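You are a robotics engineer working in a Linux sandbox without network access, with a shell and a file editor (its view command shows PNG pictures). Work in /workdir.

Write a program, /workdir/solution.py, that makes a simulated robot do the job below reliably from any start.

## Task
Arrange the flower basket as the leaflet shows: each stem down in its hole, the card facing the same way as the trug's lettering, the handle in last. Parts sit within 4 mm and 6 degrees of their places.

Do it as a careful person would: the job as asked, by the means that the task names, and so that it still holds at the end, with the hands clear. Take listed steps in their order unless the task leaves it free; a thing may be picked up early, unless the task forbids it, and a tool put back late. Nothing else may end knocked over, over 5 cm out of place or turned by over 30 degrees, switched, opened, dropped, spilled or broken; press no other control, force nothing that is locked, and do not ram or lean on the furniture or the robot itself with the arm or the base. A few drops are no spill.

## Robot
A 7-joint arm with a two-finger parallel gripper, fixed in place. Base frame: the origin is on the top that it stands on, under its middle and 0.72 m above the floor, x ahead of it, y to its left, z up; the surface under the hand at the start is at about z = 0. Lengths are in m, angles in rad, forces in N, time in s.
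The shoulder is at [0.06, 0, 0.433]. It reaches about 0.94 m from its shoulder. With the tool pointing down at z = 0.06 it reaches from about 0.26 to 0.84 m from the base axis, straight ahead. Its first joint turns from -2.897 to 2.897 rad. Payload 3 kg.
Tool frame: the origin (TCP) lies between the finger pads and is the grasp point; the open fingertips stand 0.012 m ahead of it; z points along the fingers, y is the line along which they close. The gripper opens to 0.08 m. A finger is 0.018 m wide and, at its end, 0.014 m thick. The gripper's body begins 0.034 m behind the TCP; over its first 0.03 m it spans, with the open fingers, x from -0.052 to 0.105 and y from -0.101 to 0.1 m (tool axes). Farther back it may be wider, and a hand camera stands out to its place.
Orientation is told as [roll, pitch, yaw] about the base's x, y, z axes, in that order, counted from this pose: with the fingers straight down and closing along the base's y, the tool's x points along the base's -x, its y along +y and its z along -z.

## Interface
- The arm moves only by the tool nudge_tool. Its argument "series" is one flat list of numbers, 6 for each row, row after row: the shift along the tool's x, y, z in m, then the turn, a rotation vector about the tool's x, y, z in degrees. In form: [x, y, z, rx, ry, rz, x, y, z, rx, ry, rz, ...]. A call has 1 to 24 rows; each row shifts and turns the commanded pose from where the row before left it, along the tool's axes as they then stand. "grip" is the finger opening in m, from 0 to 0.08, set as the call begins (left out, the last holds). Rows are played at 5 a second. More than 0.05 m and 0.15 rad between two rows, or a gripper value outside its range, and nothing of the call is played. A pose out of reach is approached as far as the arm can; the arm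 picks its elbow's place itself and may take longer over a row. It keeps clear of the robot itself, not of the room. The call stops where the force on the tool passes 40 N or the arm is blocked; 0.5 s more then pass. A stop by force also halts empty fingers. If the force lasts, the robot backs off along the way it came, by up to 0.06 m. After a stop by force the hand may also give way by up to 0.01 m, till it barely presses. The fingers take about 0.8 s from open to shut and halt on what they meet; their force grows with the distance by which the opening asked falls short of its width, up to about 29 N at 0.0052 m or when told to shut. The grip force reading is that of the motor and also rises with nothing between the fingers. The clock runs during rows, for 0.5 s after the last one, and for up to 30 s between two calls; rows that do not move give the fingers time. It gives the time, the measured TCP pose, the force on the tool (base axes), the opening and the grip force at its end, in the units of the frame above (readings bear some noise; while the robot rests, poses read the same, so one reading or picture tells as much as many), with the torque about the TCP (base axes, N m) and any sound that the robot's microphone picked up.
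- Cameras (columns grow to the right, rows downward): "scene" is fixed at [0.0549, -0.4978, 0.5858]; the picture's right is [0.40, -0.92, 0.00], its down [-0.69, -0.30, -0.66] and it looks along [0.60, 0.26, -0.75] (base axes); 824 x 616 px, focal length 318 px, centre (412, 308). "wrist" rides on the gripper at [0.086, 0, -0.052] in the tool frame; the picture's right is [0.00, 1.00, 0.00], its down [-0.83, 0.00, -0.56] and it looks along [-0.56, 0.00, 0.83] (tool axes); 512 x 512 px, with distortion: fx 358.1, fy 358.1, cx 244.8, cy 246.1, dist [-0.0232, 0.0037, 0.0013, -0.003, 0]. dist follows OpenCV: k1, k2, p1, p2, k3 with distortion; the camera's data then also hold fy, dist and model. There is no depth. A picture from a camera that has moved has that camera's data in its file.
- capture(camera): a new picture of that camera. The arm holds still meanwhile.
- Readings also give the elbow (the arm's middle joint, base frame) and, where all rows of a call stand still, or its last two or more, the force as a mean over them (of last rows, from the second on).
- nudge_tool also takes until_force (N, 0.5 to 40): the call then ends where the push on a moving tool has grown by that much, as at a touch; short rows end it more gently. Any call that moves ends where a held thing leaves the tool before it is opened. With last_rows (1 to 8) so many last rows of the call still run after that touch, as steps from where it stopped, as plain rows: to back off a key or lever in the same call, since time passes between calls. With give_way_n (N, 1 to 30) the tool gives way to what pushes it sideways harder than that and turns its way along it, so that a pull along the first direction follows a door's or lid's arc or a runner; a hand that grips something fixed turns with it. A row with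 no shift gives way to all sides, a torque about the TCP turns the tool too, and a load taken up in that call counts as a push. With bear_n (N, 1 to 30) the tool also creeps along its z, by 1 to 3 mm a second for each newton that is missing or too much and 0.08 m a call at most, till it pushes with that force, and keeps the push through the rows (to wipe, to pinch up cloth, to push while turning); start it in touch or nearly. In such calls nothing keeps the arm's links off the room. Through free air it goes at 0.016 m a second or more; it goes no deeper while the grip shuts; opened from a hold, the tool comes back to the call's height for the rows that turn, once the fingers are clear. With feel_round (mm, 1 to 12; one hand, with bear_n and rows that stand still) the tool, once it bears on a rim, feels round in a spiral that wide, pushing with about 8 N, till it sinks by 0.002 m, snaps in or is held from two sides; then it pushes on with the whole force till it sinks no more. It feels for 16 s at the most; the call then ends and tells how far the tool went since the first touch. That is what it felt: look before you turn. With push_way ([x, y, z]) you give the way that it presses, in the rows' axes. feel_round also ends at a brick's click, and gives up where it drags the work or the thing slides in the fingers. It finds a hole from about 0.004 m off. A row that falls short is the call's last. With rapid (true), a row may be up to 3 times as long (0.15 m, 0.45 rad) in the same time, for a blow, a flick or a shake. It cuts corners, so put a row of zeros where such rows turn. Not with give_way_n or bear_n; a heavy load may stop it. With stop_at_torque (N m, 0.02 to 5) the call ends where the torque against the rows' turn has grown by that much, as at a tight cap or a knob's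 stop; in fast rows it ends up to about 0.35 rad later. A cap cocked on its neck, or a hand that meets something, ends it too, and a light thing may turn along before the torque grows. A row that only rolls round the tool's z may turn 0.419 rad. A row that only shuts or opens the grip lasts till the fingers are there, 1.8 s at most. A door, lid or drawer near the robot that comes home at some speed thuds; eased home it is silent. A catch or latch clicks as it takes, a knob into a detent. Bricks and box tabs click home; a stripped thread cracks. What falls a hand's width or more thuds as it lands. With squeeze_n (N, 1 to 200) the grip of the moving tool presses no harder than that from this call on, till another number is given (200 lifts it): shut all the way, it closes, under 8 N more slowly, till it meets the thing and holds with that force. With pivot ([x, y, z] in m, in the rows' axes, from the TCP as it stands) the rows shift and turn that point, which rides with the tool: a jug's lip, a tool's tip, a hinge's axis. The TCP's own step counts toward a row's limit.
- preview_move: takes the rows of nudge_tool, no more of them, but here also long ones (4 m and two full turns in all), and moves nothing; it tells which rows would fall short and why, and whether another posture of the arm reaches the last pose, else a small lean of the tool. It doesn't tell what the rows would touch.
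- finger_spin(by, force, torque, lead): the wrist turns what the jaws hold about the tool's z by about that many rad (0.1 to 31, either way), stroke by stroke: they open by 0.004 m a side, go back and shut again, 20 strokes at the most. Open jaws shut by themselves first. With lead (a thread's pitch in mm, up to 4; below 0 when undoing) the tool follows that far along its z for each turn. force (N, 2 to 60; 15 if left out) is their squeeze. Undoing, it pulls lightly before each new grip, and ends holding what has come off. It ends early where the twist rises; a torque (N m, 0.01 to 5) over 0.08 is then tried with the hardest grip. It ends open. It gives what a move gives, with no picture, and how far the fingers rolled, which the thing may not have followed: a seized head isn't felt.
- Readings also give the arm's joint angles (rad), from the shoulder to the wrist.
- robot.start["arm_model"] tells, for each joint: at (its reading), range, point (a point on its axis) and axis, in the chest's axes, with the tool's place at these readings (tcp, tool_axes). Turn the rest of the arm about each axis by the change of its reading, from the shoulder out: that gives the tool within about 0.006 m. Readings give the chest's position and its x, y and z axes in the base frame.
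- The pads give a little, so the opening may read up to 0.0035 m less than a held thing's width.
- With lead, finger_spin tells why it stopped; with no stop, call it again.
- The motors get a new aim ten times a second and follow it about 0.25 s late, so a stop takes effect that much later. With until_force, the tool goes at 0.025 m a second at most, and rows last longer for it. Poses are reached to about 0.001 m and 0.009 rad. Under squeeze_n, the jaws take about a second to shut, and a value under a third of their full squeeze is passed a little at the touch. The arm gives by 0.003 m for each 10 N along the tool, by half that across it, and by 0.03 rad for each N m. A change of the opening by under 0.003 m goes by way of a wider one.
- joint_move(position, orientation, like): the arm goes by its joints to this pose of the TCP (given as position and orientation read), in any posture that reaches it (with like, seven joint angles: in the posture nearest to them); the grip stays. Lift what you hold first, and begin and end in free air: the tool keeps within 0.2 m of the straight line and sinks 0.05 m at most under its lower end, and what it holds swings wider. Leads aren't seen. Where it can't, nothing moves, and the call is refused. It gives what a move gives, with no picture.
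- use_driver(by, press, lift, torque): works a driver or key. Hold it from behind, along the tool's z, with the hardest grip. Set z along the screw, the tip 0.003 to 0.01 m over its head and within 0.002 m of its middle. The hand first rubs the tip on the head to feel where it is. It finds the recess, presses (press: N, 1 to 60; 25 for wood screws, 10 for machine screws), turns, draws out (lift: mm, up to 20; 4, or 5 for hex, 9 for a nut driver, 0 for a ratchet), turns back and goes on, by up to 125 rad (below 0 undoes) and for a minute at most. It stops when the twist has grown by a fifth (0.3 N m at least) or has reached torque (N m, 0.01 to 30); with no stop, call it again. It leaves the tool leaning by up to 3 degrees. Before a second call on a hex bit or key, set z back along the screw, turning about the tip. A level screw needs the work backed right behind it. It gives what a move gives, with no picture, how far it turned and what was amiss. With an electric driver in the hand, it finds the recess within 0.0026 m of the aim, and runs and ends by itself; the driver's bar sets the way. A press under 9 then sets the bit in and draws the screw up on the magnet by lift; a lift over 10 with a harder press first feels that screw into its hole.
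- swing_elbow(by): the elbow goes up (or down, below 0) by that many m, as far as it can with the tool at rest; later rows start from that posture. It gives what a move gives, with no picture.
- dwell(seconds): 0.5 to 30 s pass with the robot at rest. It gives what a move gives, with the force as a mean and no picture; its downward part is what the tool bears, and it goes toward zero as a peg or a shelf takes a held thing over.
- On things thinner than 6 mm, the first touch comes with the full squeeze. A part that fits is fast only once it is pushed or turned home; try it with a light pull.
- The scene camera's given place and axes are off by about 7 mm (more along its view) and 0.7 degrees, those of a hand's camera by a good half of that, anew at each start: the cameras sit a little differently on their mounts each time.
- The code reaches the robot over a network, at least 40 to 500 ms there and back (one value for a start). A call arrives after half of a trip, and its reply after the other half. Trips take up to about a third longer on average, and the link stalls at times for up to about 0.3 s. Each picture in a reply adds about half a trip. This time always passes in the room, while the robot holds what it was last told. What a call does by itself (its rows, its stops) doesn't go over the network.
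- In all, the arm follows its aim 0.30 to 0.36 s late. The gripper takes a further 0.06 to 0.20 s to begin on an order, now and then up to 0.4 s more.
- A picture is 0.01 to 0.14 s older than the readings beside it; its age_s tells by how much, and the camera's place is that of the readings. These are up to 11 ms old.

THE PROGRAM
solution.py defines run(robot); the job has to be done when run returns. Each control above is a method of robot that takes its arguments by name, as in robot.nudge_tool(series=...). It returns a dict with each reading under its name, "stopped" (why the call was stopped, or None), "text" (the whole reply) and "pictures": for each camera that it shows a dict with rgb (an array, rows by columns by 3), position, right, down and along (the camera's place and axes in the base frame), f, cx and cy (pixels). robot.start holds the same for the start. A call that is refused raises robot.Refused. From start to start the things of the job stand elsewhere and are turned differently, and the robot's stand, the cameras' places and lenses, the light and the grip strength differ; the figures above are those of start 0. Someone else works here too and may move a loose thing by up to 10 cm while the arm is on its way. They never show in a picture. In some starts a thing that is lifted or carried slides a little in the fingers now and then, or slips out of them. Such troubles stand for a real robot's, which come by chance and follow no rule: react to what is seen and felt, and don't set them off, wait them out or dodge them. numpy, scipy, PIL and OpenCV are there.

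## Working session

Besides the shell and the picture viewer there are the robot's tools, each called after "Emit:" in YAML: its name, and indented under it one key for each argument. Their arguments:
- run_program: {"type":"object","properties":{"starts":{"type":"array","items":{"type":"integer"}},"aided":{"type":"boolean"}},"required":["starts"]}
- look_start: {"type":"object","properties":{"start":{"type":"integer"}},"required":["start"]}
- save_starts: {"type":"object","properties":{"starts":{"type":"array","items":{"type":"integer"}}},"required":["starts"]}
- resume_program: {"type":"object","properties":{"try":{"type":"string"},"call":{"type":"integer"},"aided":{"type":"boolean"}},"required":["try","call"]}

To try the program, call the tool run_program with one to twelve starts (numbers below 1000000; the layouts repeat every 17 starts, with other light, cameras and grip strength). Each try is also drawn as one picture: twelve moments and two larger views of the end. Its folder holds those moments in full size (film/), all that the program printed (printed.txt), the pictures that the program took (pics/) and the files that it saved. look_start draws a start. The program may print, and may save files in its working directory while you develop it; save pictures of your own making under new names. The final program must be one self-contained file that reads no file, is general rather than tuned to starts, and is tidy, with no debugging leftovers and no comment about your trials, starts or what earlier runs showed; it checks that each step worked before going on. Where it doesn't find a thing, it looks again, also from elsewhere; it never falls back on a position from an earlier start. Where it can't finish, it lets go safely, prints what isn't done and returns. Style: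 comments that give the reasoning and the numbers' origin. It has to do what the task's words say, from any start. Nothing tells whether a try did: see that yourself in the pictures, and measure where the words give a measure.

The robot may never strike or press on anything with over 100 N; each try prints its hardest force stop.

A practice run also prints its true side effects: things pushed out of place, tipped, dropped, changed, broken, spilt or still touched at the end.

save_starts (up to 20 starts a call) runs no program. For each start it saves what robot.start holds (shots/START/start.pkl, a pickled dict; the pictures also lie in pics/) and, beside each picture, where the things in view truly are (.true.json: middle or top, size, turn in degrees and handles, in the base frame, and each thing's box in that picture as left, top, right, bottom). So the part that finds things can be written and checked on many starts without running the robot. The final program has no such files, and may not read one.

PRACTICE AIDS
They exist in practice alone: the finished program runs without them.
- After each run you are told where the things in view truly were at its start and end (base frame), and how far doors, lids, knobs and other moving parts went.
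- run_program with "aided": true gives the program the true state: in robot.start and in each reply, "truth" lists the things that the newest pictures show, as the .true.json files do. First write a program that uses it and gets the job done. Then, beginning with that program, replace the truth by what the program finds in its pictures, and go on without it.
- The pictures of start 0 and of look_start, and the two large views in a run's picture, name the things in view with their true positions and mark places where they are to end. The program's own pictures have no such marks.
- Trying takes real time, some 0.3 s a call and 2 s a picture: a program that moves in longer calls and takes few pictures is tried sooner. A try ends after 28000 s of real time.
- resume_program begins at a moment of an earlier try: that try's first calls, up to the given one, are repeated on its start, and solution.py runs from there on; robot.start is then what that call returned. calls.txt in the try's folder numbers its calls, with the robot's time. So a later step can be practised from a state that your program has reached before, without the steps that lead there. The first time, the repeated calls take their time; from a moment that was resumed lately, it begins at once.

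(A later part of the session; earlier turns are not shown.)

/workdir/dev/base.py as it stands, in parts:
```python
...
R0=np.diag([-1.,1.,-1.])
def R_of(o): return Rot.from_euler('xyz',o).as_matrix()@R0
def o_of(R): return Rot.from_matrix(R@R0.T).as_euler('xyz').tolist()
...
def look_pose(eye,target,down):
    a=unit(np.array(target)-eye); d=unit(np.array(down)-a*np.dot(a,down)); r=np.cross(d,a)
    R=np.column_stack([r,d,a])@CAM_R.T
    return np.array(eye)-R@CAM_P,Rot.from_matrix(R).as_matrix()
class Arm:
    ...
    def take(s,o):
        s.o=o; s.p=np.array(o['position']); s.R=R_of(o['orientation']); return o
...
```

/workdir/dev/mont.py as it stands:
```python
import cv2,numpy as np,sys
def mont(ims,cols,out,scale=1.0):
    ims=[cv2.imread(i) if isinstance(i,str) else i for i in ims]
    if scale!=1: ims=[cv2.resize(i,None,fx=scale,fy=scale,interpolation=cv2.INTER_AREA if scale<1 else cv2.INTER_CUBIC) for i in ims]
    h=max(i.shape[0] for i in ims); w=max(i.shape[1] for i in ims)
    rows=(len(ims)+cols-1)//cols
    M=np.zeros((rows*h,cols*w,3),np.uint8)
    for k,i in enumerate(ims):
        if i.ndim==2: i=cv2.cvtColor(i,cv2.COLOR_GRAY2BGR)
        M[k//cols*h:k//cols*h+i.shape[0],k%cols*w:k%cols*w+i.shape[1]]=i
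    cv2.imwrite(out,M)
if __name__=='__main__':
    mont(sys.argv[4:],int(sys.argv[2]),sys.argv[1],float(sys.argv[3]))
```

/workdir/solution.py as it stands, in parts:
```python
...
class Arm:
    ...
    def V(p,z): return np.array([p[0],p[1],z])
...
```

```bash
cd /workdir; d=$(ls -d runs/* | tail -1); head -c 5000 $d/printed.txt
```

```text
start 0.0 [0.4426, -0.0439, 0.3429] [0.0, 0.0, 0.0] [0.3, 0.5, 0.1] 0.08 0.0 None
mv 1.4 [0.3231, -0.0453, 0.342] [0.0, -0.002, 0.0] [0.2, -0.5, 0.1] 0.08 0.0 None
dw 2.6 [0.3235, -0.0456, 0.3425] [0.0, 0.0, 0.0] [-1.0, 0.3, -0.2] 0.08 0.0 None
dw 3.8 [0.3235, -0.0456, 0.3425] [0.0, 0.0, 0.0] [0.2, -0.3, 0.2] 0.08 0.0 None
dw 5.5 [0.3235, -0.0456, 0.3425] [0.0, 0.0, 0.0] [-0.9, -0.1, -0.1] 0.08 0.1 None
back 7.0 [0.4421, -0.0426, 0.343] [0.0, 0.004, 0.0] [0.3, 0.5, 0.5] 0.08 0.1 None
zero 8.0 [0.4421, -0.0428, 0.3428] [0.0, 0.0, 0.0] [0.1, 0.3, 0.1] 0.08 0.0 None
mv 9.5 [0.3233, -0.0421, 0.3424] [0.0, -0.001, 0.0] [0.3, -0.4, 0.6] 0.08 0.0 None
back 11.3 [0.4418, -0.0426, 0.3416] [0.0, 0.0, 0.0] [-0.2, 0.7, -0.8] 0.08 0.2 None
{'stopped': None, 'text': 'would fall short: row 3 (row 3: joint 2, 4 at its end (1 is at the shoulder); short by 0.002 m and 0.75 rad; no clear posture reaches the last pose from here; it does with the tool turned by [-0.052, 0.262, 0.0] rad about the base axes)', 'would fall short': 'row 3 (row 3: joint 2, 4 at its end (1 is at the shoulder); short by 0.002 m and 0.75 rad; no clear posture reaches the last pose from here; it does with the tool turned by [-0.052, 0.262, 0.0] rad about the base axes)', 'truth': [{'name': 'blue wooden trug', 'centre': [0.554, -0.09, 0.025], 'size': [0.251, 0.075, 0.05], 'yaw': -54.0, 'tilt': 0, 'foot_top_z': [0.0, 0.05]}, {'name': 'green foam brick', 'centre': [0.703, -0.426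, 0.037], 'size': [0.2, 0.054, 0.058], 'yaw': -29.0, 'tilt': 0, 'foot_top_z': [0.008, 0.066]}, {'name': 'red chenille rose', 'centre': [0.308, -0.069, 0.015], 'size': [0.03, 0.03, 0.072], 'yaw': -68.0, 'tilt': 90, 'foot_top_z': [0.0, 0.03]}, {'name': 'red chenille rose', 'centre': [0.47, 0.124, 0.015], 'size': [0.03, 0.03, 0.072], 'yaw': 155.0, 'tilt': 90, 'foot_top_z': [0.0, 0.03]}, {'name': 'pink chenille rose', 'centre': [0.222, -0.002, 0.01], 'size': [0.03, 0.03, 0.072], 'yaw': 55.0, 'tilt': 77, 'foot_top_z': [-0.016, 0.035]}, {'name': 'pink chenille rose', 'centre': [0.538, 0.081, 0.015], 'size': [0.03, 0.03, 0.072], 'yaw': -144.0, 'tilt': 90, 'foot_top_z': [0.0, 0.03]}, {'name': 'white chenille daisy', 'centre': [0.327, 0.086, 0.02], 'size': [0.041, 0.041, 0.108], 'yaw': -125.0, 'tilt': 79, 'foot_top_z': [-0.011, 0.05]}, {'name': 'white chenille daisy', 'centre': [0.376, 0.254, 0.012], 'size': [0.041, 0.041, 0.108], 'yaw': -172.0, 'tilt': 79, 'foot_top_z': [-0.019, 0.042]}, {'name': 'chenille lavender sprig', 'centre': [0.337, 0.204, 0.081], 'size': [0.018, 0.018, 0.145], 'yaw': -45.0, 'tilt': 1, 'foot_top_z': [0.008, 0.153]}, {'name': 'chenille lavender sprig', 'centre': [0.408, 0.132, 0.081], 'size': [0.018, 0.018, 0.145], 'yaw': -45.0, 'tilt': 1, 'foot_top_z': [0.008, 0.153]}, {'name': 'chenille sunflower', 'centre': [0.372, -0.167, 0.015], 'size': [0.055, 0.055, 0.142], 'yaw': 102.0, 'tilt': 79, 'foot_top_z': [-0.025, 0.056]}, {'name': 'greeting card pick', 'centre': [0.74, -0.357, 0.045], 'size': [0.04, 0.005, 0.074], 'yaw': -29.0, 'tilt': 2, 'foot_top_z': [0.008, 0.082]}, {'name': 'cane handle', 'centre': [0.763, -0.316, 0.109], 'size': [0.239, 0.014, 0.202], 'yaw': -29.0, 'tilt': 0, 'foot_top_z': [0.008, 0.21]}, {'name': 'basket leaflet', 'centre': [0.642, 0.161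, 0.133], 'size': [0.42, 0.193, 0.265], 'yaw': -45.0, 'tilt': 0, 'foot_top_z': [0.0, 0.265]}, {'name': 'flower board', 'centre': [0.32, 0.115, 0.017], 'size': [0.29, 0.2, 0.034], 'yaw': -45.0, 'tilt': 0, 'foot_top_z': [0.0, 0.034]}], 'pictures': {}}
would fall short: row 1 (row 1: the arm is stretched; short by 0.185 m and 0.0 rad; no clear posture reaches the last pose from here)
p [ 0.388656 -0.407196  0.364598]
jm 15.2 [0.3889, -0.4076, 0.3641] [0.004, 0.002, 0.965] [-0.1, -0.4, -0.3] 0.08 0.1 None
[-0.599, 0.009, -0.293, 2.241, 0.002, 0.895, -1.857] ['stopped', 'time', 'position', 'orientation', 'wrist_force', 'torque', 'grip_width', 'finger_force', 'joint angles', 'elbow', 'chest position', 'chest axes', 'truth', 'pictures']
jm 19.8 [0.3886, -0.4074, 0.3644] [0.002, 0.0, -0.604] [0.4, -0.3, -0.6] 0.08 0.0 None
[-0.583, 0.007, -0.311, 2.243, 0.005, 0.892, -0.291] ['stopped', 'time', 'position', 'orientation', 'wrist_force', 'torque', 'grip_width', 'finger_force', 'joint angles', 'elbow', 'chest position', 'chest axes', 'truth', 'pictures']
jm 25.7 [0.3891, -0.4071, 0.3643] [0.003, 0.005, 2.532] [0.2, 0.1, -0.4] 0.08 0.1 None
[0.768, -0.73, -1.508, 2.19, -0.817, 1.157, -2.854] ['stopped', 'time', 'position', 'orientation', 'wrist_force', 'torque', 'grip_width', 'finger_force', 'joint angles', 'elbow', 'chest position', 'chest axes', 'truth', 'pictures']
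jm 33.8 [0.3884, -0.4074, 0.3646] [0.002, 0.002, -2.178] [0.3, -0.5, 0.0] 0.08 0.1 None
[-0.531, 0.005, -0.363, 2.244, 0.007, 0.89, 1.281] ['stopped', 'time', 'position', 'orientation', 'wrist_force', 'torque', 'grip_width', 'finger_force', 'joint angles', 'elbow', 'chest position', 'chest axes', 'truth', 'pictures']
grip 42.5 [0.5002, -0.2002, 0.35] [0.0, -0.0
```

```bash
cd /workdir; d=runs/005_start4; tail -c +5000 $d/printed.txt | head -12 | cut -c1-250; python3 dev/mont.py tmp/a.png 4 0.75 $d/b0.png $d/b1.png $d/b2.png $d/c0.png $d/l0.png $d/l2.png $d/h0.png $d/h3.png; python3 -c "
import sys; sys.path.insert(0,'dev'); from mont import *
mont([cv2.imread('$d/hand%d.png'%k)[60:480,200:620] for k in range(4)],4,'tmp/b.png',1)
"
```

```text
002, 0.0] [0.3, 0.1, 0.2] 0.0746 0.0 None
STOP stopped in row 1: the force on the tool passed its limit at 40 N (the readings are from after the stop); the commanded pose is now the measured one
grip 53.0 [0.7018, -0.4247, 0.0783] [0.004, 0.002, -0.503] [0.2, 0.0, 0.4] 0.0001 29.0 None
lift 57.2 [0.7057, -0.4243, 0.1604] [-0.006, 0.002, -0.503] [-0.8, -0.1, -0.6] 0.0001 28.5 None
ins 66.5 [0.5524, -0.0898, 0.0562] [0.003, 0.0, -0.939] [-0.2, 0.9, 0.1] 0.0001 28.1 None
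grip 72.4 [0.5527, -0.0898, 0.0562] [0.0, 0.003, -0.937] [1.2, 2.0, -0.9] 0.0324 0.1 None
[{'name': 'blue wooden trug', 'centre': [0.556, -0.09, 0.168], 'size': [0.251, 0.075, 0.05], 'yaw': -55.0, 'tilt': 1, 'foot_top_z': [0.143, 0.194]}, {'name': 'green foam brick', 'centre': [0.746, -0.405, 0.037], 'size': [0.2, 0.054, 0.058], 'yaw': -2
grip 78.7 [0.5553, -0.0901, 0.2007] [0.0, 0.004, -0.946] [-0.1, -0.2, 0.1] 0.0294 0.0 None
STOP stopped in row 7: the force on the tool passed its limit at 51 N (the readings are from after the stop); the commanded pose is now the measured one
card 87.0 [0.745, -0.3564, 0.1736] [0.044, -0.03, -0.485] [-2.1, 0.4, 4.2] 0.0294 0.1 None
grip 88.7 [0.7455, -0.3562, 0.1736] [0.044, -0.03, -0.483] [-2.7, -0.7, 5.1] 0.0 30.1 None
ins 102.1 [0.5399, -0.0974, 0.0874] [-0.004, 0.002, -0.942] [-0.2, -0.2, -0.5] 0.0 30.4 None
```

View /workdir/tmp/a.png

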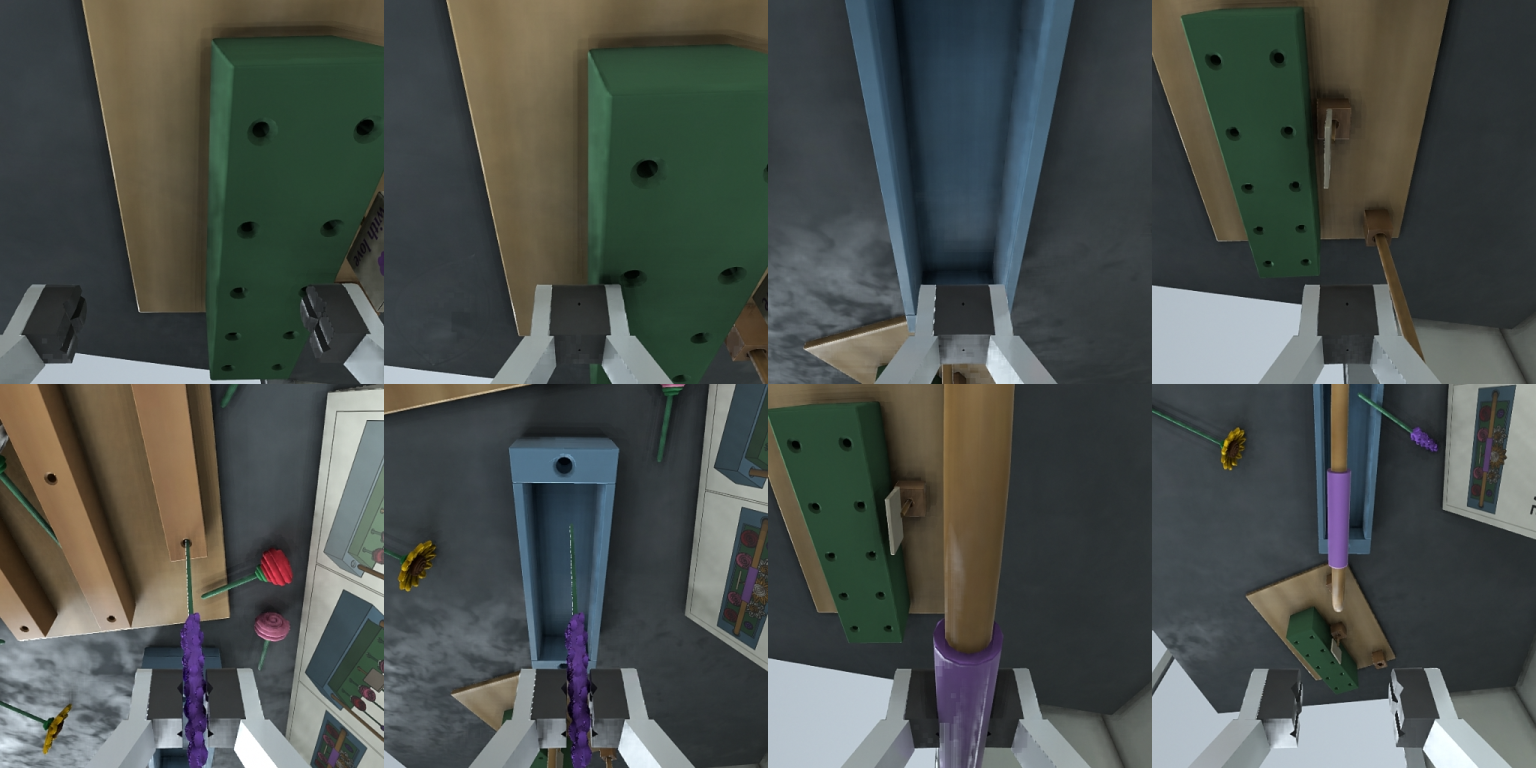

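View /workdir/tmp/b.png

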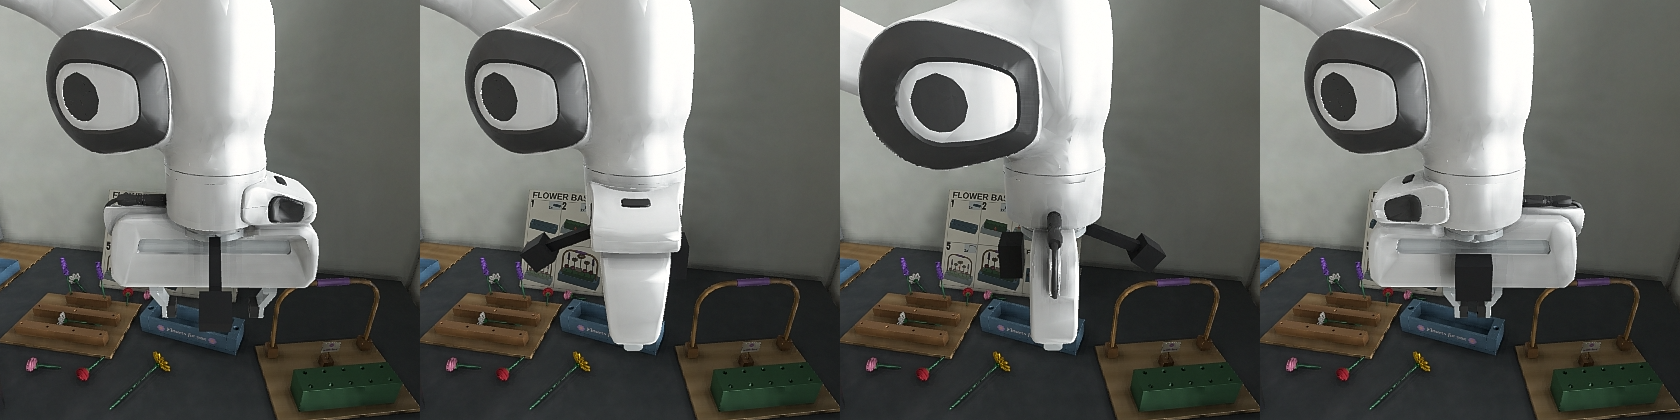

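```bash
cd /workdir; cat > dev/o1.py <<'EOF'
import sys; sys.path.insert(0,'dev'); from base import *; from mont import *
import json
def proj(c,P):
    d=P-c['position']; z=d@c['along']; z=np.where(z>0.01,z,np.nan)
    return np.nan_to_num(np.stack([c['cx']+c['f']*(d@c['right'])/z,c['cy']+c['f']*(d@c['down'])/z],-1),nan=-10)
ims=[]
for i in [0,1,2,4,5,6,7,8,9,10,11,12,13,14,15,16]:
    s=pickle.load(open(f'shots/{i}/start.pkl','rb')); c=s['pictures']['scene']
    g=np.arange(-1.0,1.2,0.0055)
    X,Y=np.meshgrid(g[::-1],g[::-1],indexing='ij')
    uv=proj(c,np.stack([X,Y,0*X],-1)).astype(np.float32)
    im=cv2.remap(c['rgb'],uv[...,0],uv[...,1],cv2.INTER_LINEAR)[...,::-1].copy()
    px=lambda x,y:(int((1.2-y)/0.0055),int((1.2-x)/0.0055))
    for v in (-0.5,0,0.5,1):
        cv2.line(im,px(v,-1),px(v,1.2),(0,255,255) if v==0 else (0,120,120),1); cv2.line(im,px(-1,v),px(1.2,v),(0,255,255) if v==0 else (0,120,120),1)
    cv2.putText(im,str(i),(5,20),0,0.7,(0,0,255),2)
    ims.append(im[:300])
mont(ims,4,'tmp/a.png')
EOF
python3 dev/o1.py
```

```text
(no output)
```

View /workdir/tmp/a.png

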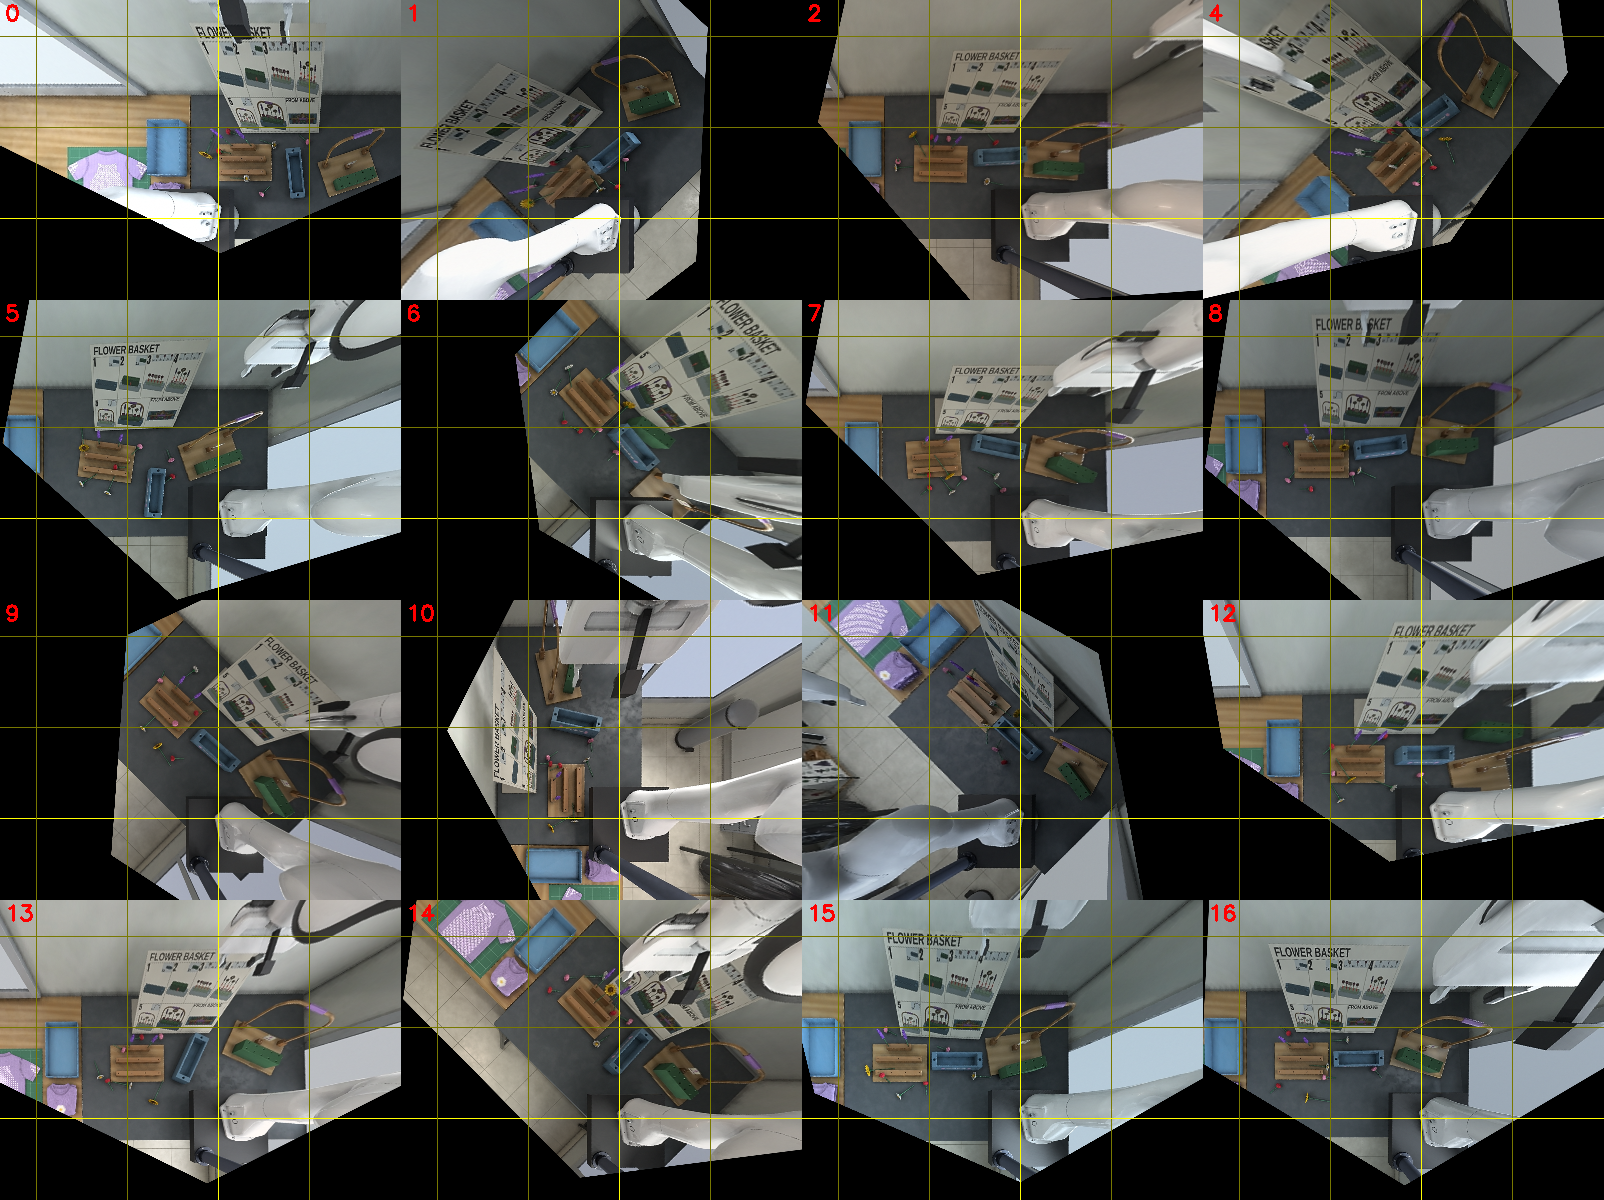

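View /workdir/runs/005_start4/film.png

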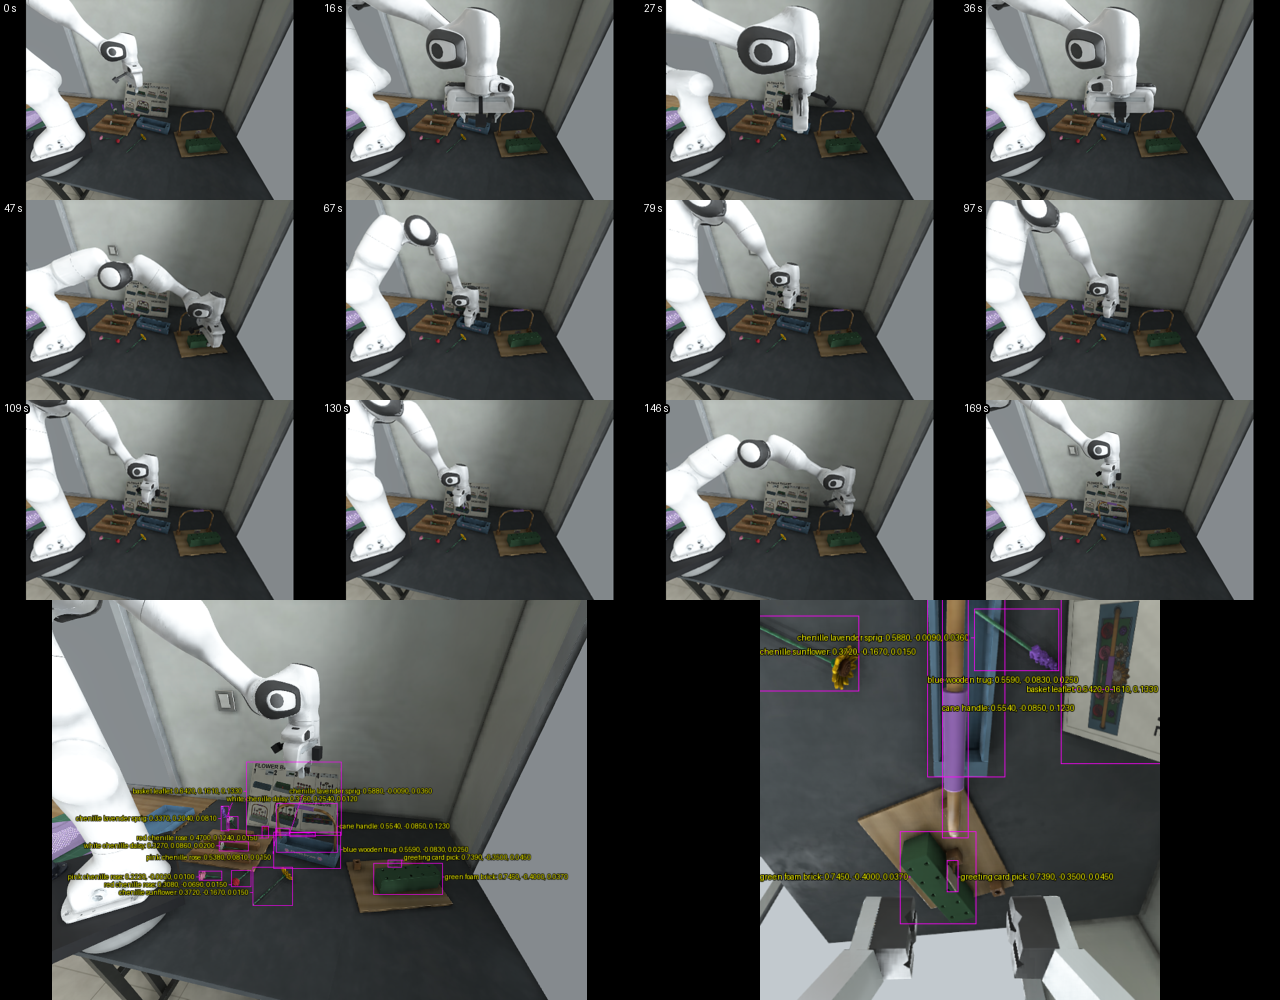

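```bash
cd /workdir; cat > dev/o2.py <<'EOF'
import sys; sys.path.insert(0,'dev'); from base import *; from mont import *
import json
def proj(c,P):
    d=P-c['position']; z=d@c['along']; z=np.where(z>0.01,z,np.nan)
    return np.nan_to_num(np.stack([c['cx']+c['f']*(d@c['right'])/z,c['cy']+c['f']*(d@c['down'])/z],-1),nan=-10)
def Rz(a): return Rot.from_euler('z',a).as_matrix()
TR={}
for i in list(range(35))+[38,55]:
    for x in json.load(open(f'shots/{i}/pics/000_scene.true.json'))['things']+json.load(open(f'shots/{i}/pics/000_wrist.true.json'))['things']:
        TR.setdefault(i%17,{})[x['name']]=x
rng=np.random.default_rng(0)
def col(c,T,name,lo,hi):
    t=T[name]; P=np.array([*t['centre'][:2],0])+rng.uniform(lo,hi,(300,3))@Rz(np.radians(t['yaw'])).T
    uv=proj(c,P).round().astype(int); h,w=c['rgb'].shape[:2]; ok=(uv[:,0]>=0)&(uv[:,0]<w)&(uv[:,1]>=0)&(uv[:,1]<h)
    if ok.sum()<100: return '      -      '
    return '%3d %3d %3d  '%tuple(np.median(c['rgb'][uv[ok,1],uv[ok,0]],0))
print('table / wall / trug / brick / rack   || wrist')
for i in list(range(0,35,2))+[1,11]:
    s=pickle.load(open(f'shots/{i}/start.pkl','rb')); T=TR[i%17]; out='%2d '%i
    for cam in ('scene','wrist'):
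        c=s['pictures'][cam]
        out+=col(c,T,'basket leaflet',[-0.4,-0.6,0],[0.4,-0.1,0])+col(c,T,'basket leaflet',[0.25,0.11,0.05],[0.5,0.11,0.3])+col(c,T,'blue wooden trug',[-0.12,-0.03,0.05],[0.12,0.03,0.05])+col(c,T,'green foam brick',[-0.09,-0.02,0.06],[0.09,0.02,0.06])
        out+=col(c,T,'flower board',[-0.13,-0.09,0.01],[0.13,0.09,0.01]) if 'flower board' in T else '      -      '
        out+='|| '
    L=T['basket leaflet']; q=(np.array(s['position'])-L['centre'])@Rz(np.radians(L['yaw']))
    print(out,np.round(q[:2],2))
pickle.dump(TR,open('dev/TR.pkl','wb'))
EOF
python3 dev/o2.py
```

```text
table / wall / trug / brick / rack   || wrist
 0  59  66  62  114 120 118   36  53  67   44  73  54  106  87  64  ||       -      100 105 105        -            -      112  90  69  ||  [ 0.06 -0.18]
 2  56  56  51  102 100  92   46  60  69   41  60  40   96  69  44  ||       -      122 124 119        -            -            -      ||  [ 0.29 -0.1 ]
 4  47  49  47   84  85  81   36  51  62   29  48  32   83  63  41  ||  65  71  71  118 126 124   44  64  79        -            -      ||  [ 0.   -0.29]Traceback (most recent call last):
  File "/workdir/dev/o2.py", line 22, in <module>
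    out+=col(c,T,'basket leaflet',[-0.4,-0.6,0],[0.4,-0.1,0])+col(c,T,'basket leaflet',[0.25,0.11,0.05],[0.5,0.11,0.3])+col(c,T,'blue wooden trug',[-0.12,-0.03,0.05],[0.12,0.03,0.05])+col(c,T,'green foam brick',[-0.09,-0.02,0.06],[0.09,0.02,0.06])
         ~~~^^^^^^^^^^^^^^^^^^^^^^^^^^^^^^^^^^^^^^^^^^^^^^^^^
  File "/workdir/dev/o2.py", line 13, in col
    t=T[name]; P=np.array([*t['centre'][:2],0])+rng.uniform(lo,hi,(300,3))@Rz(np.radians(t['yaw'])).T
      ~^^^^^^
KeyError: 'basket leaflet'
```

```bash
cd /workdir; python3 - <<'EOF'
s=open('dev/o2.py').read()
s=s.replace("rng=np","TR[6].setdefault('basket leaflet',dict(centre=[0.64,-0.21,0.133],yaw=-135))\nTR[14].setdefault('basket leaflet',dict(centre=[0.64,-0.21,0.133],yaw=-135))\nTR[11].setdefault('basket leaflet',dict(centre=[0.64,-0.17,0.133],yaw=-135))\nTR[3].setdefault('basket leaflet',dict(centre=[0.57,0.47,0.133],yaw=-90))\nrng=np")
open('dev/o2.py','w').write(s)
EOF
python3 dev/o2.py
```

```text
table / wall / trug / brick / rack   || wrist
 0  59  66  62  114 120 118   36  53  67   44  73  54  106  87  64  ||       -      100 105 105        -            -      112  90  69  ||  [ 0.06 -0.18]
 2  56  56  51  102 100  92   46  60  69   41  60  40   96  69  44  ||       -      122 124 119        -            -            -      ||  [ 0.29 -0.1 ]
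 4  47  49  47   84  85  81   36  51  62   29  48  32   83  63  41  ||  65  71  71  118 126 124   44  64  79        -            -      ||  [ 0.   -0.29]
 6  62  68  63  105 110 105   53  73  86   43  70  49   95  75  49  ||  78  78  68        -       56  77  88        -      124  94  62  ||  [-0.09 -0.54]
 8  49  53  53   85  90  89   39  57  72   34  57  41   84  68  48  ||       -            -       44  66  83        -       99  86  66  ||  [-0.03 -0.17]
10  71  70  69  152 152 145   39  53  64  149 147 143  115  90  66  || 121 124 121  254 254 248   73  97 114   77 116  84        -      ||  [-0.01 -0.21]
12  60  64  65  183 192 196   49  69  84   38  63  45  102  82  56  ||  76  79  74        -       60  82  98        -      122  97  67  ||  [-0.13 -0.3 ]
14  59  59  54  104 104  98   36  50  58   35  55  37   94  70  44  ||  72  76  74        -            -            -      104  80  55  ||  [-0.23 -0.45]
16  66  73  76  131 140 141   50  72  89   40  67  49        -      ||       -      130 138 135   59  82 100   47  77  56        -      ||  [ 0.21 -0.2 ]
18  61  65  69        -       42  59  75   39  64  48   98  81  63  ||       -      138 146 149   37  54  70   36  61  46        -      ||  [ 0.32 -0.41]
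20  81  80  77  164 160 154   57  74  87   56  82  58        -      ||  81  83  80  137 139 140   62  85 103        -            -      ||  [-0.01 -0.61]
22  74  80  76  188 204 213   56  80 100   44  74  55        -      ||  75  82  84  144 153 154        -       54  89  67        -      ||  [ 0.17 -0.3 ]
24  60  69  71  123 133 135   57  78  97   39  65  50   96  81  62  ||  65  77  85        -       48  76 108        -       98  86  67  ||  [-0.22 -0.46]
26  66  71  68   86  91  89   46  63  76   42  69  50        -      ||  58  63  64        -       51  70  87        -            -      ||  [ 0.16 -0.16]
28  68  67  62  124 120 110   54  71  81   51  75  50  111  78  51  ||       -       94  96  92        -            -            -      ||  [ 0.34 -0.02]
30  64  64  61  120 119 115   45  59  70   45  66  45  113  84  59  ||       -      135 141 139        -            -            -      ||  [ 0.22 -0.09]
32  63  64  62   99  96  93   41  53  64   44  68  49        -      ||  82  83  80        -       55  75  93        -            -      ||  [-0.04 -0.43]
34  60  64  59  121 126 121   47  66  79   43  70  49   97  78  53  ||       -            -            -            -            -      ||  [-0.25 -0.06]
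 1  43  48  49   89  93  92   38  54  67   33  54  39   74  59  45  ||  62  68  69  125 131 126        -            -      118  96  70  ||  [-0.25 -0.15]
11  52  55  56   92  99 102   38  51  62   30  52  39   88  77  64  ||  80  85  80        -            -            -      111  91  68  ||  [-0.22 -0.48]
```

```bash
cd /workdir; python3 - <<'EOF'
import sys; sys.path.insert(0,'dev'); from base import *
import glob
np.set_printoptions(suppress=True,linewidth=200)
for f in sorted(glob.glob('runs/003*/*.pkl'))+sorted(glob.glob('runs/005*/[bc]*.pkl')):
    s=pickle.load(open(f,'rb')); w=s['pictures'].get('wrist')
    if 'position' not in s: print(f,s.keys()); break
    R=R_of(s['orientation']); C=np.column_stack([w['right'],w['down'],w['along']])
    print(f[5:],np.round(1000*R.T@(w['position']-s['position']),1),np.round(1000*Rot.from_matrix(R.T@C@CAM_R.T).as_rotvec(),1),w['age_s'],s['joint angles'])
EOF
```

```text
runs/003_start4/brick0.pkl dict_keys(['stopped', 'text', 'taken', 'truth', 'pictures'])
```

```bash
cd /workdir; cat > dev/o3.py <<'EOF'
import sys; sys.path.insert(0,'dev'); from base import *; from mont import *
def proj(c,P):
    d=P-c['position']; z=d@c['along']
    return np.stack([c['cx']+c['f']*(d@c['right'])/z,c['cy']+c['f']*(d@c['down'])/z],-1)
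poses=[([0.3889, -0.4076, 0.3641],[0.004, 0.002, 0.965]),([0.3886, -0.4074, 0.3644],[0.002, 0.0, -0.604]),([0.3891, -0.4071, 0.3643],[0.003, 0.005, 2.532]),([0.3884, -0.4074, 0.3646],[0.002, 0.002, -2.178])]
ims=[]
for k,(p,o) in enumerate(poses):
    c=pickle.load(open(f'runs/005_start4/hand{k}.pkl','rb'))['pictures']['scene']; R=R_of(o)
    # resample on the tool's symmetry plane facing the camera: 0.5 mm per px
    u=np.arange(-0.135,0.135,0.0004); v=np.arange(-0.2,0.03,0.0004); U,V=np.meshgrid(u,v)
    ax=R[:,1] if k in (0,3) else R[:,0]
    P=np.array(p)+U[...,None]*ax+V[...,None]*R[:,2]
    uv=proj(c,P).astype(np.float32); im=cv2.remap(c['rgb'],uv[...,0],uv[...,1],cv2.INTER_CUBIC)[...,::-1].copy()
    for t in np.arange(-0.12,0.121,0.02):
        x=int((t+0.135)/0.0004); cv2.line(im,(x,0),(x,600),(0,0,255) if abs(t)<1e-6 else (0,200,200),1); cv2.putText(im,'%d'%round(t*1000),(x,10),0,0.4,(255,0,0))
    for t in np.arange(-0.18,0.03,0.02):
        y=int((t+0.2)/0.0004); cv2.line(im,(0,y),(700,y),(0,0,255) if abs(t)<1e-6 else (0,200,200),1); cv2.putText(im,'%d'%round(t*1000),(0,y),0,0.4,(255,0,0))
    ims.append(im)
mont(ims,2,'tmp/a.png')
EOF
python3 dev/o3.py
```

```text
(no output)
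```

View /workdir/tmp/a.png

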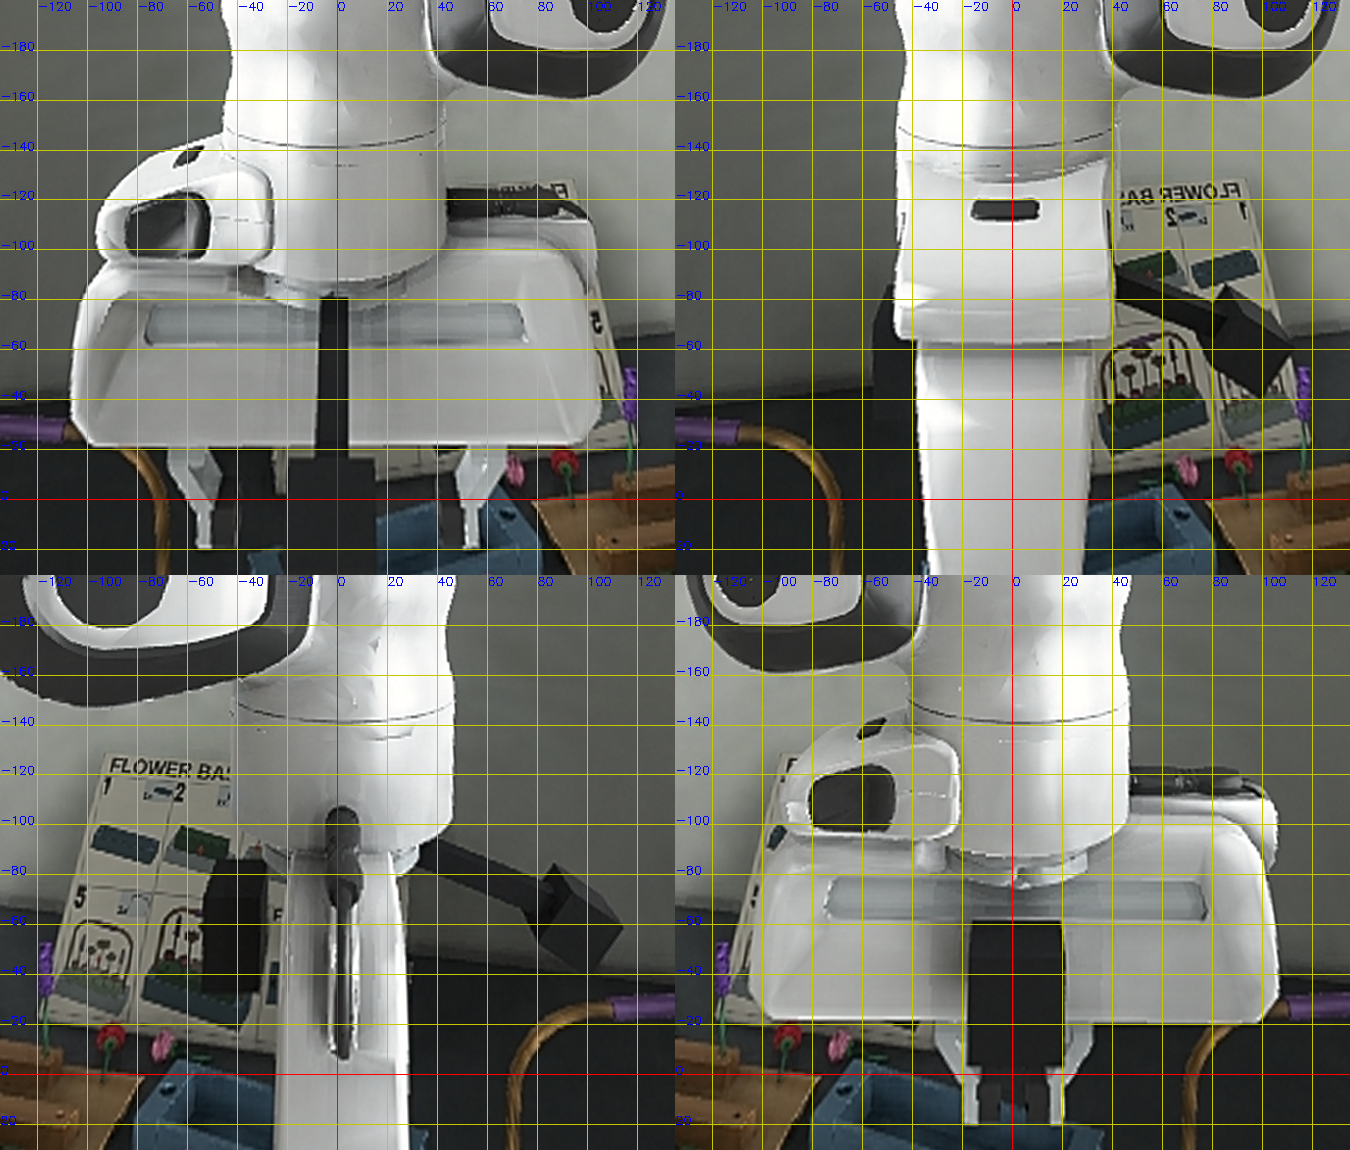

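```bash
cd /workdir; cat > dev/o1.py <<'EOF'
import sys; sys.path.insert(0,'dev'); from base import *; from mont import *
def proj(c,P):
    d=P-c['position']; z=d@c['along']; z=np.where(z>0.01,z,np.nan)
    return np.nan_to_num(np.stack([c['cx']+c['f']*(d@c['right'])/z,c['cy']+c['f']*(d@c['down'])/z],-1),nan=-10)
ims=[]
print({tuple(np.round(pickle.load(open(f'shots/{i}/start.pkl','rb'))['chest position'],3)) for i in range(35)})
for i in [1,3,5,9,10,11,14,16]:
    s=pickle.load(open(f'shots/{i}/start.pkl','rb')); c=s['pictures']['scene']
    g=np.arange(-0.3,0.3,0.0015)
    X,Y=np.meshgrid(g[::-1],g[::-1],indexing='ij')
    uv=proj(c,np.stack([X,Y,0*X+0.1],-1)).astype(np.float32)
    im=cv2.remap(c['rgb'],uv[...,0],uv[...,1],cv2.INTER_LINEAR)[...,::-1].copy(); im=(255*(im/255.)**0.6).astype(np.uint8)
    px=lambda x,y:(int((0.3-y)/0.0015),int((0.3-x)/0.0015))
    for v in (-0.2,-0.1,0,0.1,0.2):
        cv2.line(im,px(v,-1),px(v,1.2),(0,255,255) if v==0 else (0,160,160),1); cv2.line(im,px(-1,v),px(1.2,v),(0,255,255) if v==0 else (0,160,160),1)
    cv2.putText(im,str(i),(5,20),0,0.7,(0,0,255),2)
    ims.append(im)
mont(ims,4,'tmp/a.png',0.85)
s=pickle.load(open('shots/4/start.pkl','rb'));print(s['arm_model'])
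EOF
python3 dev/o1.py
```

```text
{(np.float64(0.0), np.float64(-0.0), np.float64(0.433))}
{'at': [-0.11606, -0.36634, 0.00192, 2.70561, 0.00087, 0.80233, -0.11502], 'range': [[-2.86234, 2.86234], [-1.72788, 1.72788], [-2.86234, 2.86234], [0.10472, 3.03687], [-2.86234, 2.86234], [-0.57596, 3.12414], [-3.64774, 2.07694]], 'point': [[0.06, 0.0, 0.0], [0.06, 0.0, 0.0], [-0.0524, 0.0131, 0.2951], [0.0241, 0.0043, 0.3246], [0.3553, -0.0339, 0.117], [0.3553, -0.0339, 0.117], [0.4427, -0.044, 0.01]], 'axis': [[0.0, 0.0, 1.0], [0.1159, 0.9933, 0.0], [-0.3559, 0.0415, 0.9336], [0.1142, 0.9935, -0.0007], [0.7142, -0.0825, -0.695], [0.1148, 0.9934, 0.0], [0.0, 0.0, -1.0]], 'slides': [False, False, False, False, False, False, False], 'tcp': [0.4427, -0.044, -0.09], 'tool_axes': [[-1.0, 0.0, 0.0], [0.0, 1.0, 0.0], [0.0, 0.0, -1.0]]}
```

View /workdir/tmp/a.png

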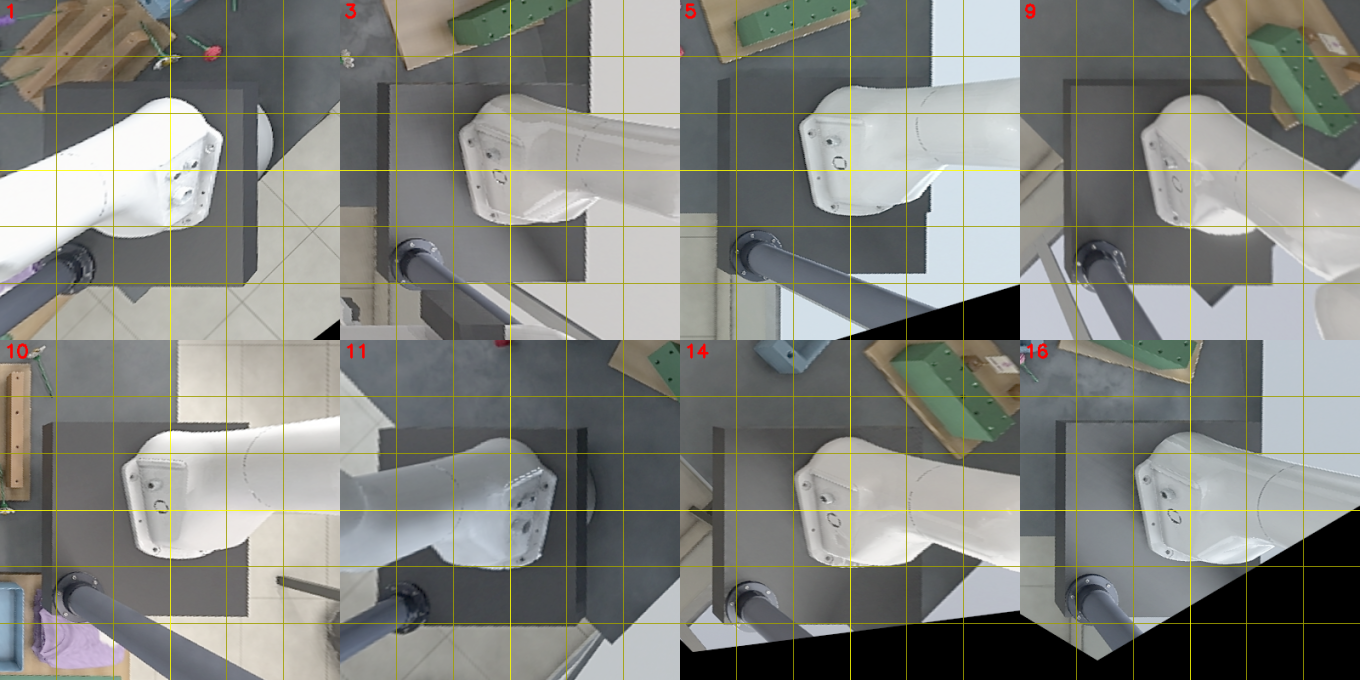

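```bash
cd /workdir; cat dev/base.py > solution.py; cat >> solution.py <<'EOF'
import time
def Rz(a): return Rot.from_euler('z',a).as_matrix()
def run(robot):
    np.set_printoptions(suppress=True,linewidth=200)
    a=Arm(robot); t0=time.time()
    def tm(s): print(s,round(time.time()-t0,1),a.o['time'],time.strftime('%H:%M:%S'))
    def cmp(tag):
        w=robot.capture(camera='wrist')['pictures']['wrist']; C=np.column_stack([w['right'],w['down'],w['along']])
        cv2.imwrite(tag+'.png',w['rgb'][...,::-1])
        print(tag,np.round(1000*a.R.T@(w['position']-a.p),1),np.round(1000*Rot.from_matrix(a.R.T@C@CAM_R.T).as_rotvec(),1),a.o['joint angles'])
    tm('start'); a.take(robot.dwell(seconds=20)); tm('dwell20')
    for i in range(5): a.take(robot.dwell(seconds=0.5))
    tm('5 dwell')
    for i in range(3): cmp('c')
    tm('3 pics')
    p=np.array([0.4,0.0,0.36])
    sc=robot.start['pictures']['scene']['position']
    for k,R in enumerate([R0,Rz(1.2)@R0,Rz(-1.5)@Rot.from_euler('y',0.7).as_matrix()@R0,Rz(1.5)@Rot.from_euler('y',0.8).as_matrix()@R0]):
        o=a.take(robot.joint_move(position=list(map(float,p)),orientation=o_of(R))); print('jm err',np.round(1000*(a.p-p),1)); tm('jm')
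        a.take(robot.dwell(seconds=0.5)); print('settled',np.round(1000*(a.p-p),1),np.round(1000*Rot.from_matrix(a.R@R.T).as_rotvec(),1)); cmp('p%d'%k)
        q=p+[0,0,-0.08]
        for j in range(4):
            rows=a.rows([(q,R)],0.02)+[[0]*6]*2
            a.take(robot.nudge_tool(series=[float(x) for r in rows for x in r])); print('  fine',np.round(1000*(a.p-q),1),np.round(1000*Rot.from_matrix(a.R@R.T).as_rotvec(),1),a.o['joint angles'] if j==0 else '')
        e=[]
        for j in range(6):
            a.take(robot.nudge_tool(series=list(map(float,R.T@[0,0,-0.003]))+[0]*3)); e.append(np.round(1000*(a.p-q),1).tolist())
        print('  steps',e)
    p,R=look_pose([0.35,0,0.55],sc,[0,0,1])
    try: a.take(robot.joint_move(position=list(map(float,p)),orientation=o_of(R))); cmp('cam')
    except robot.Refused as e: print(e)
    tm('end')
EOF
```

```text
(no output)
```

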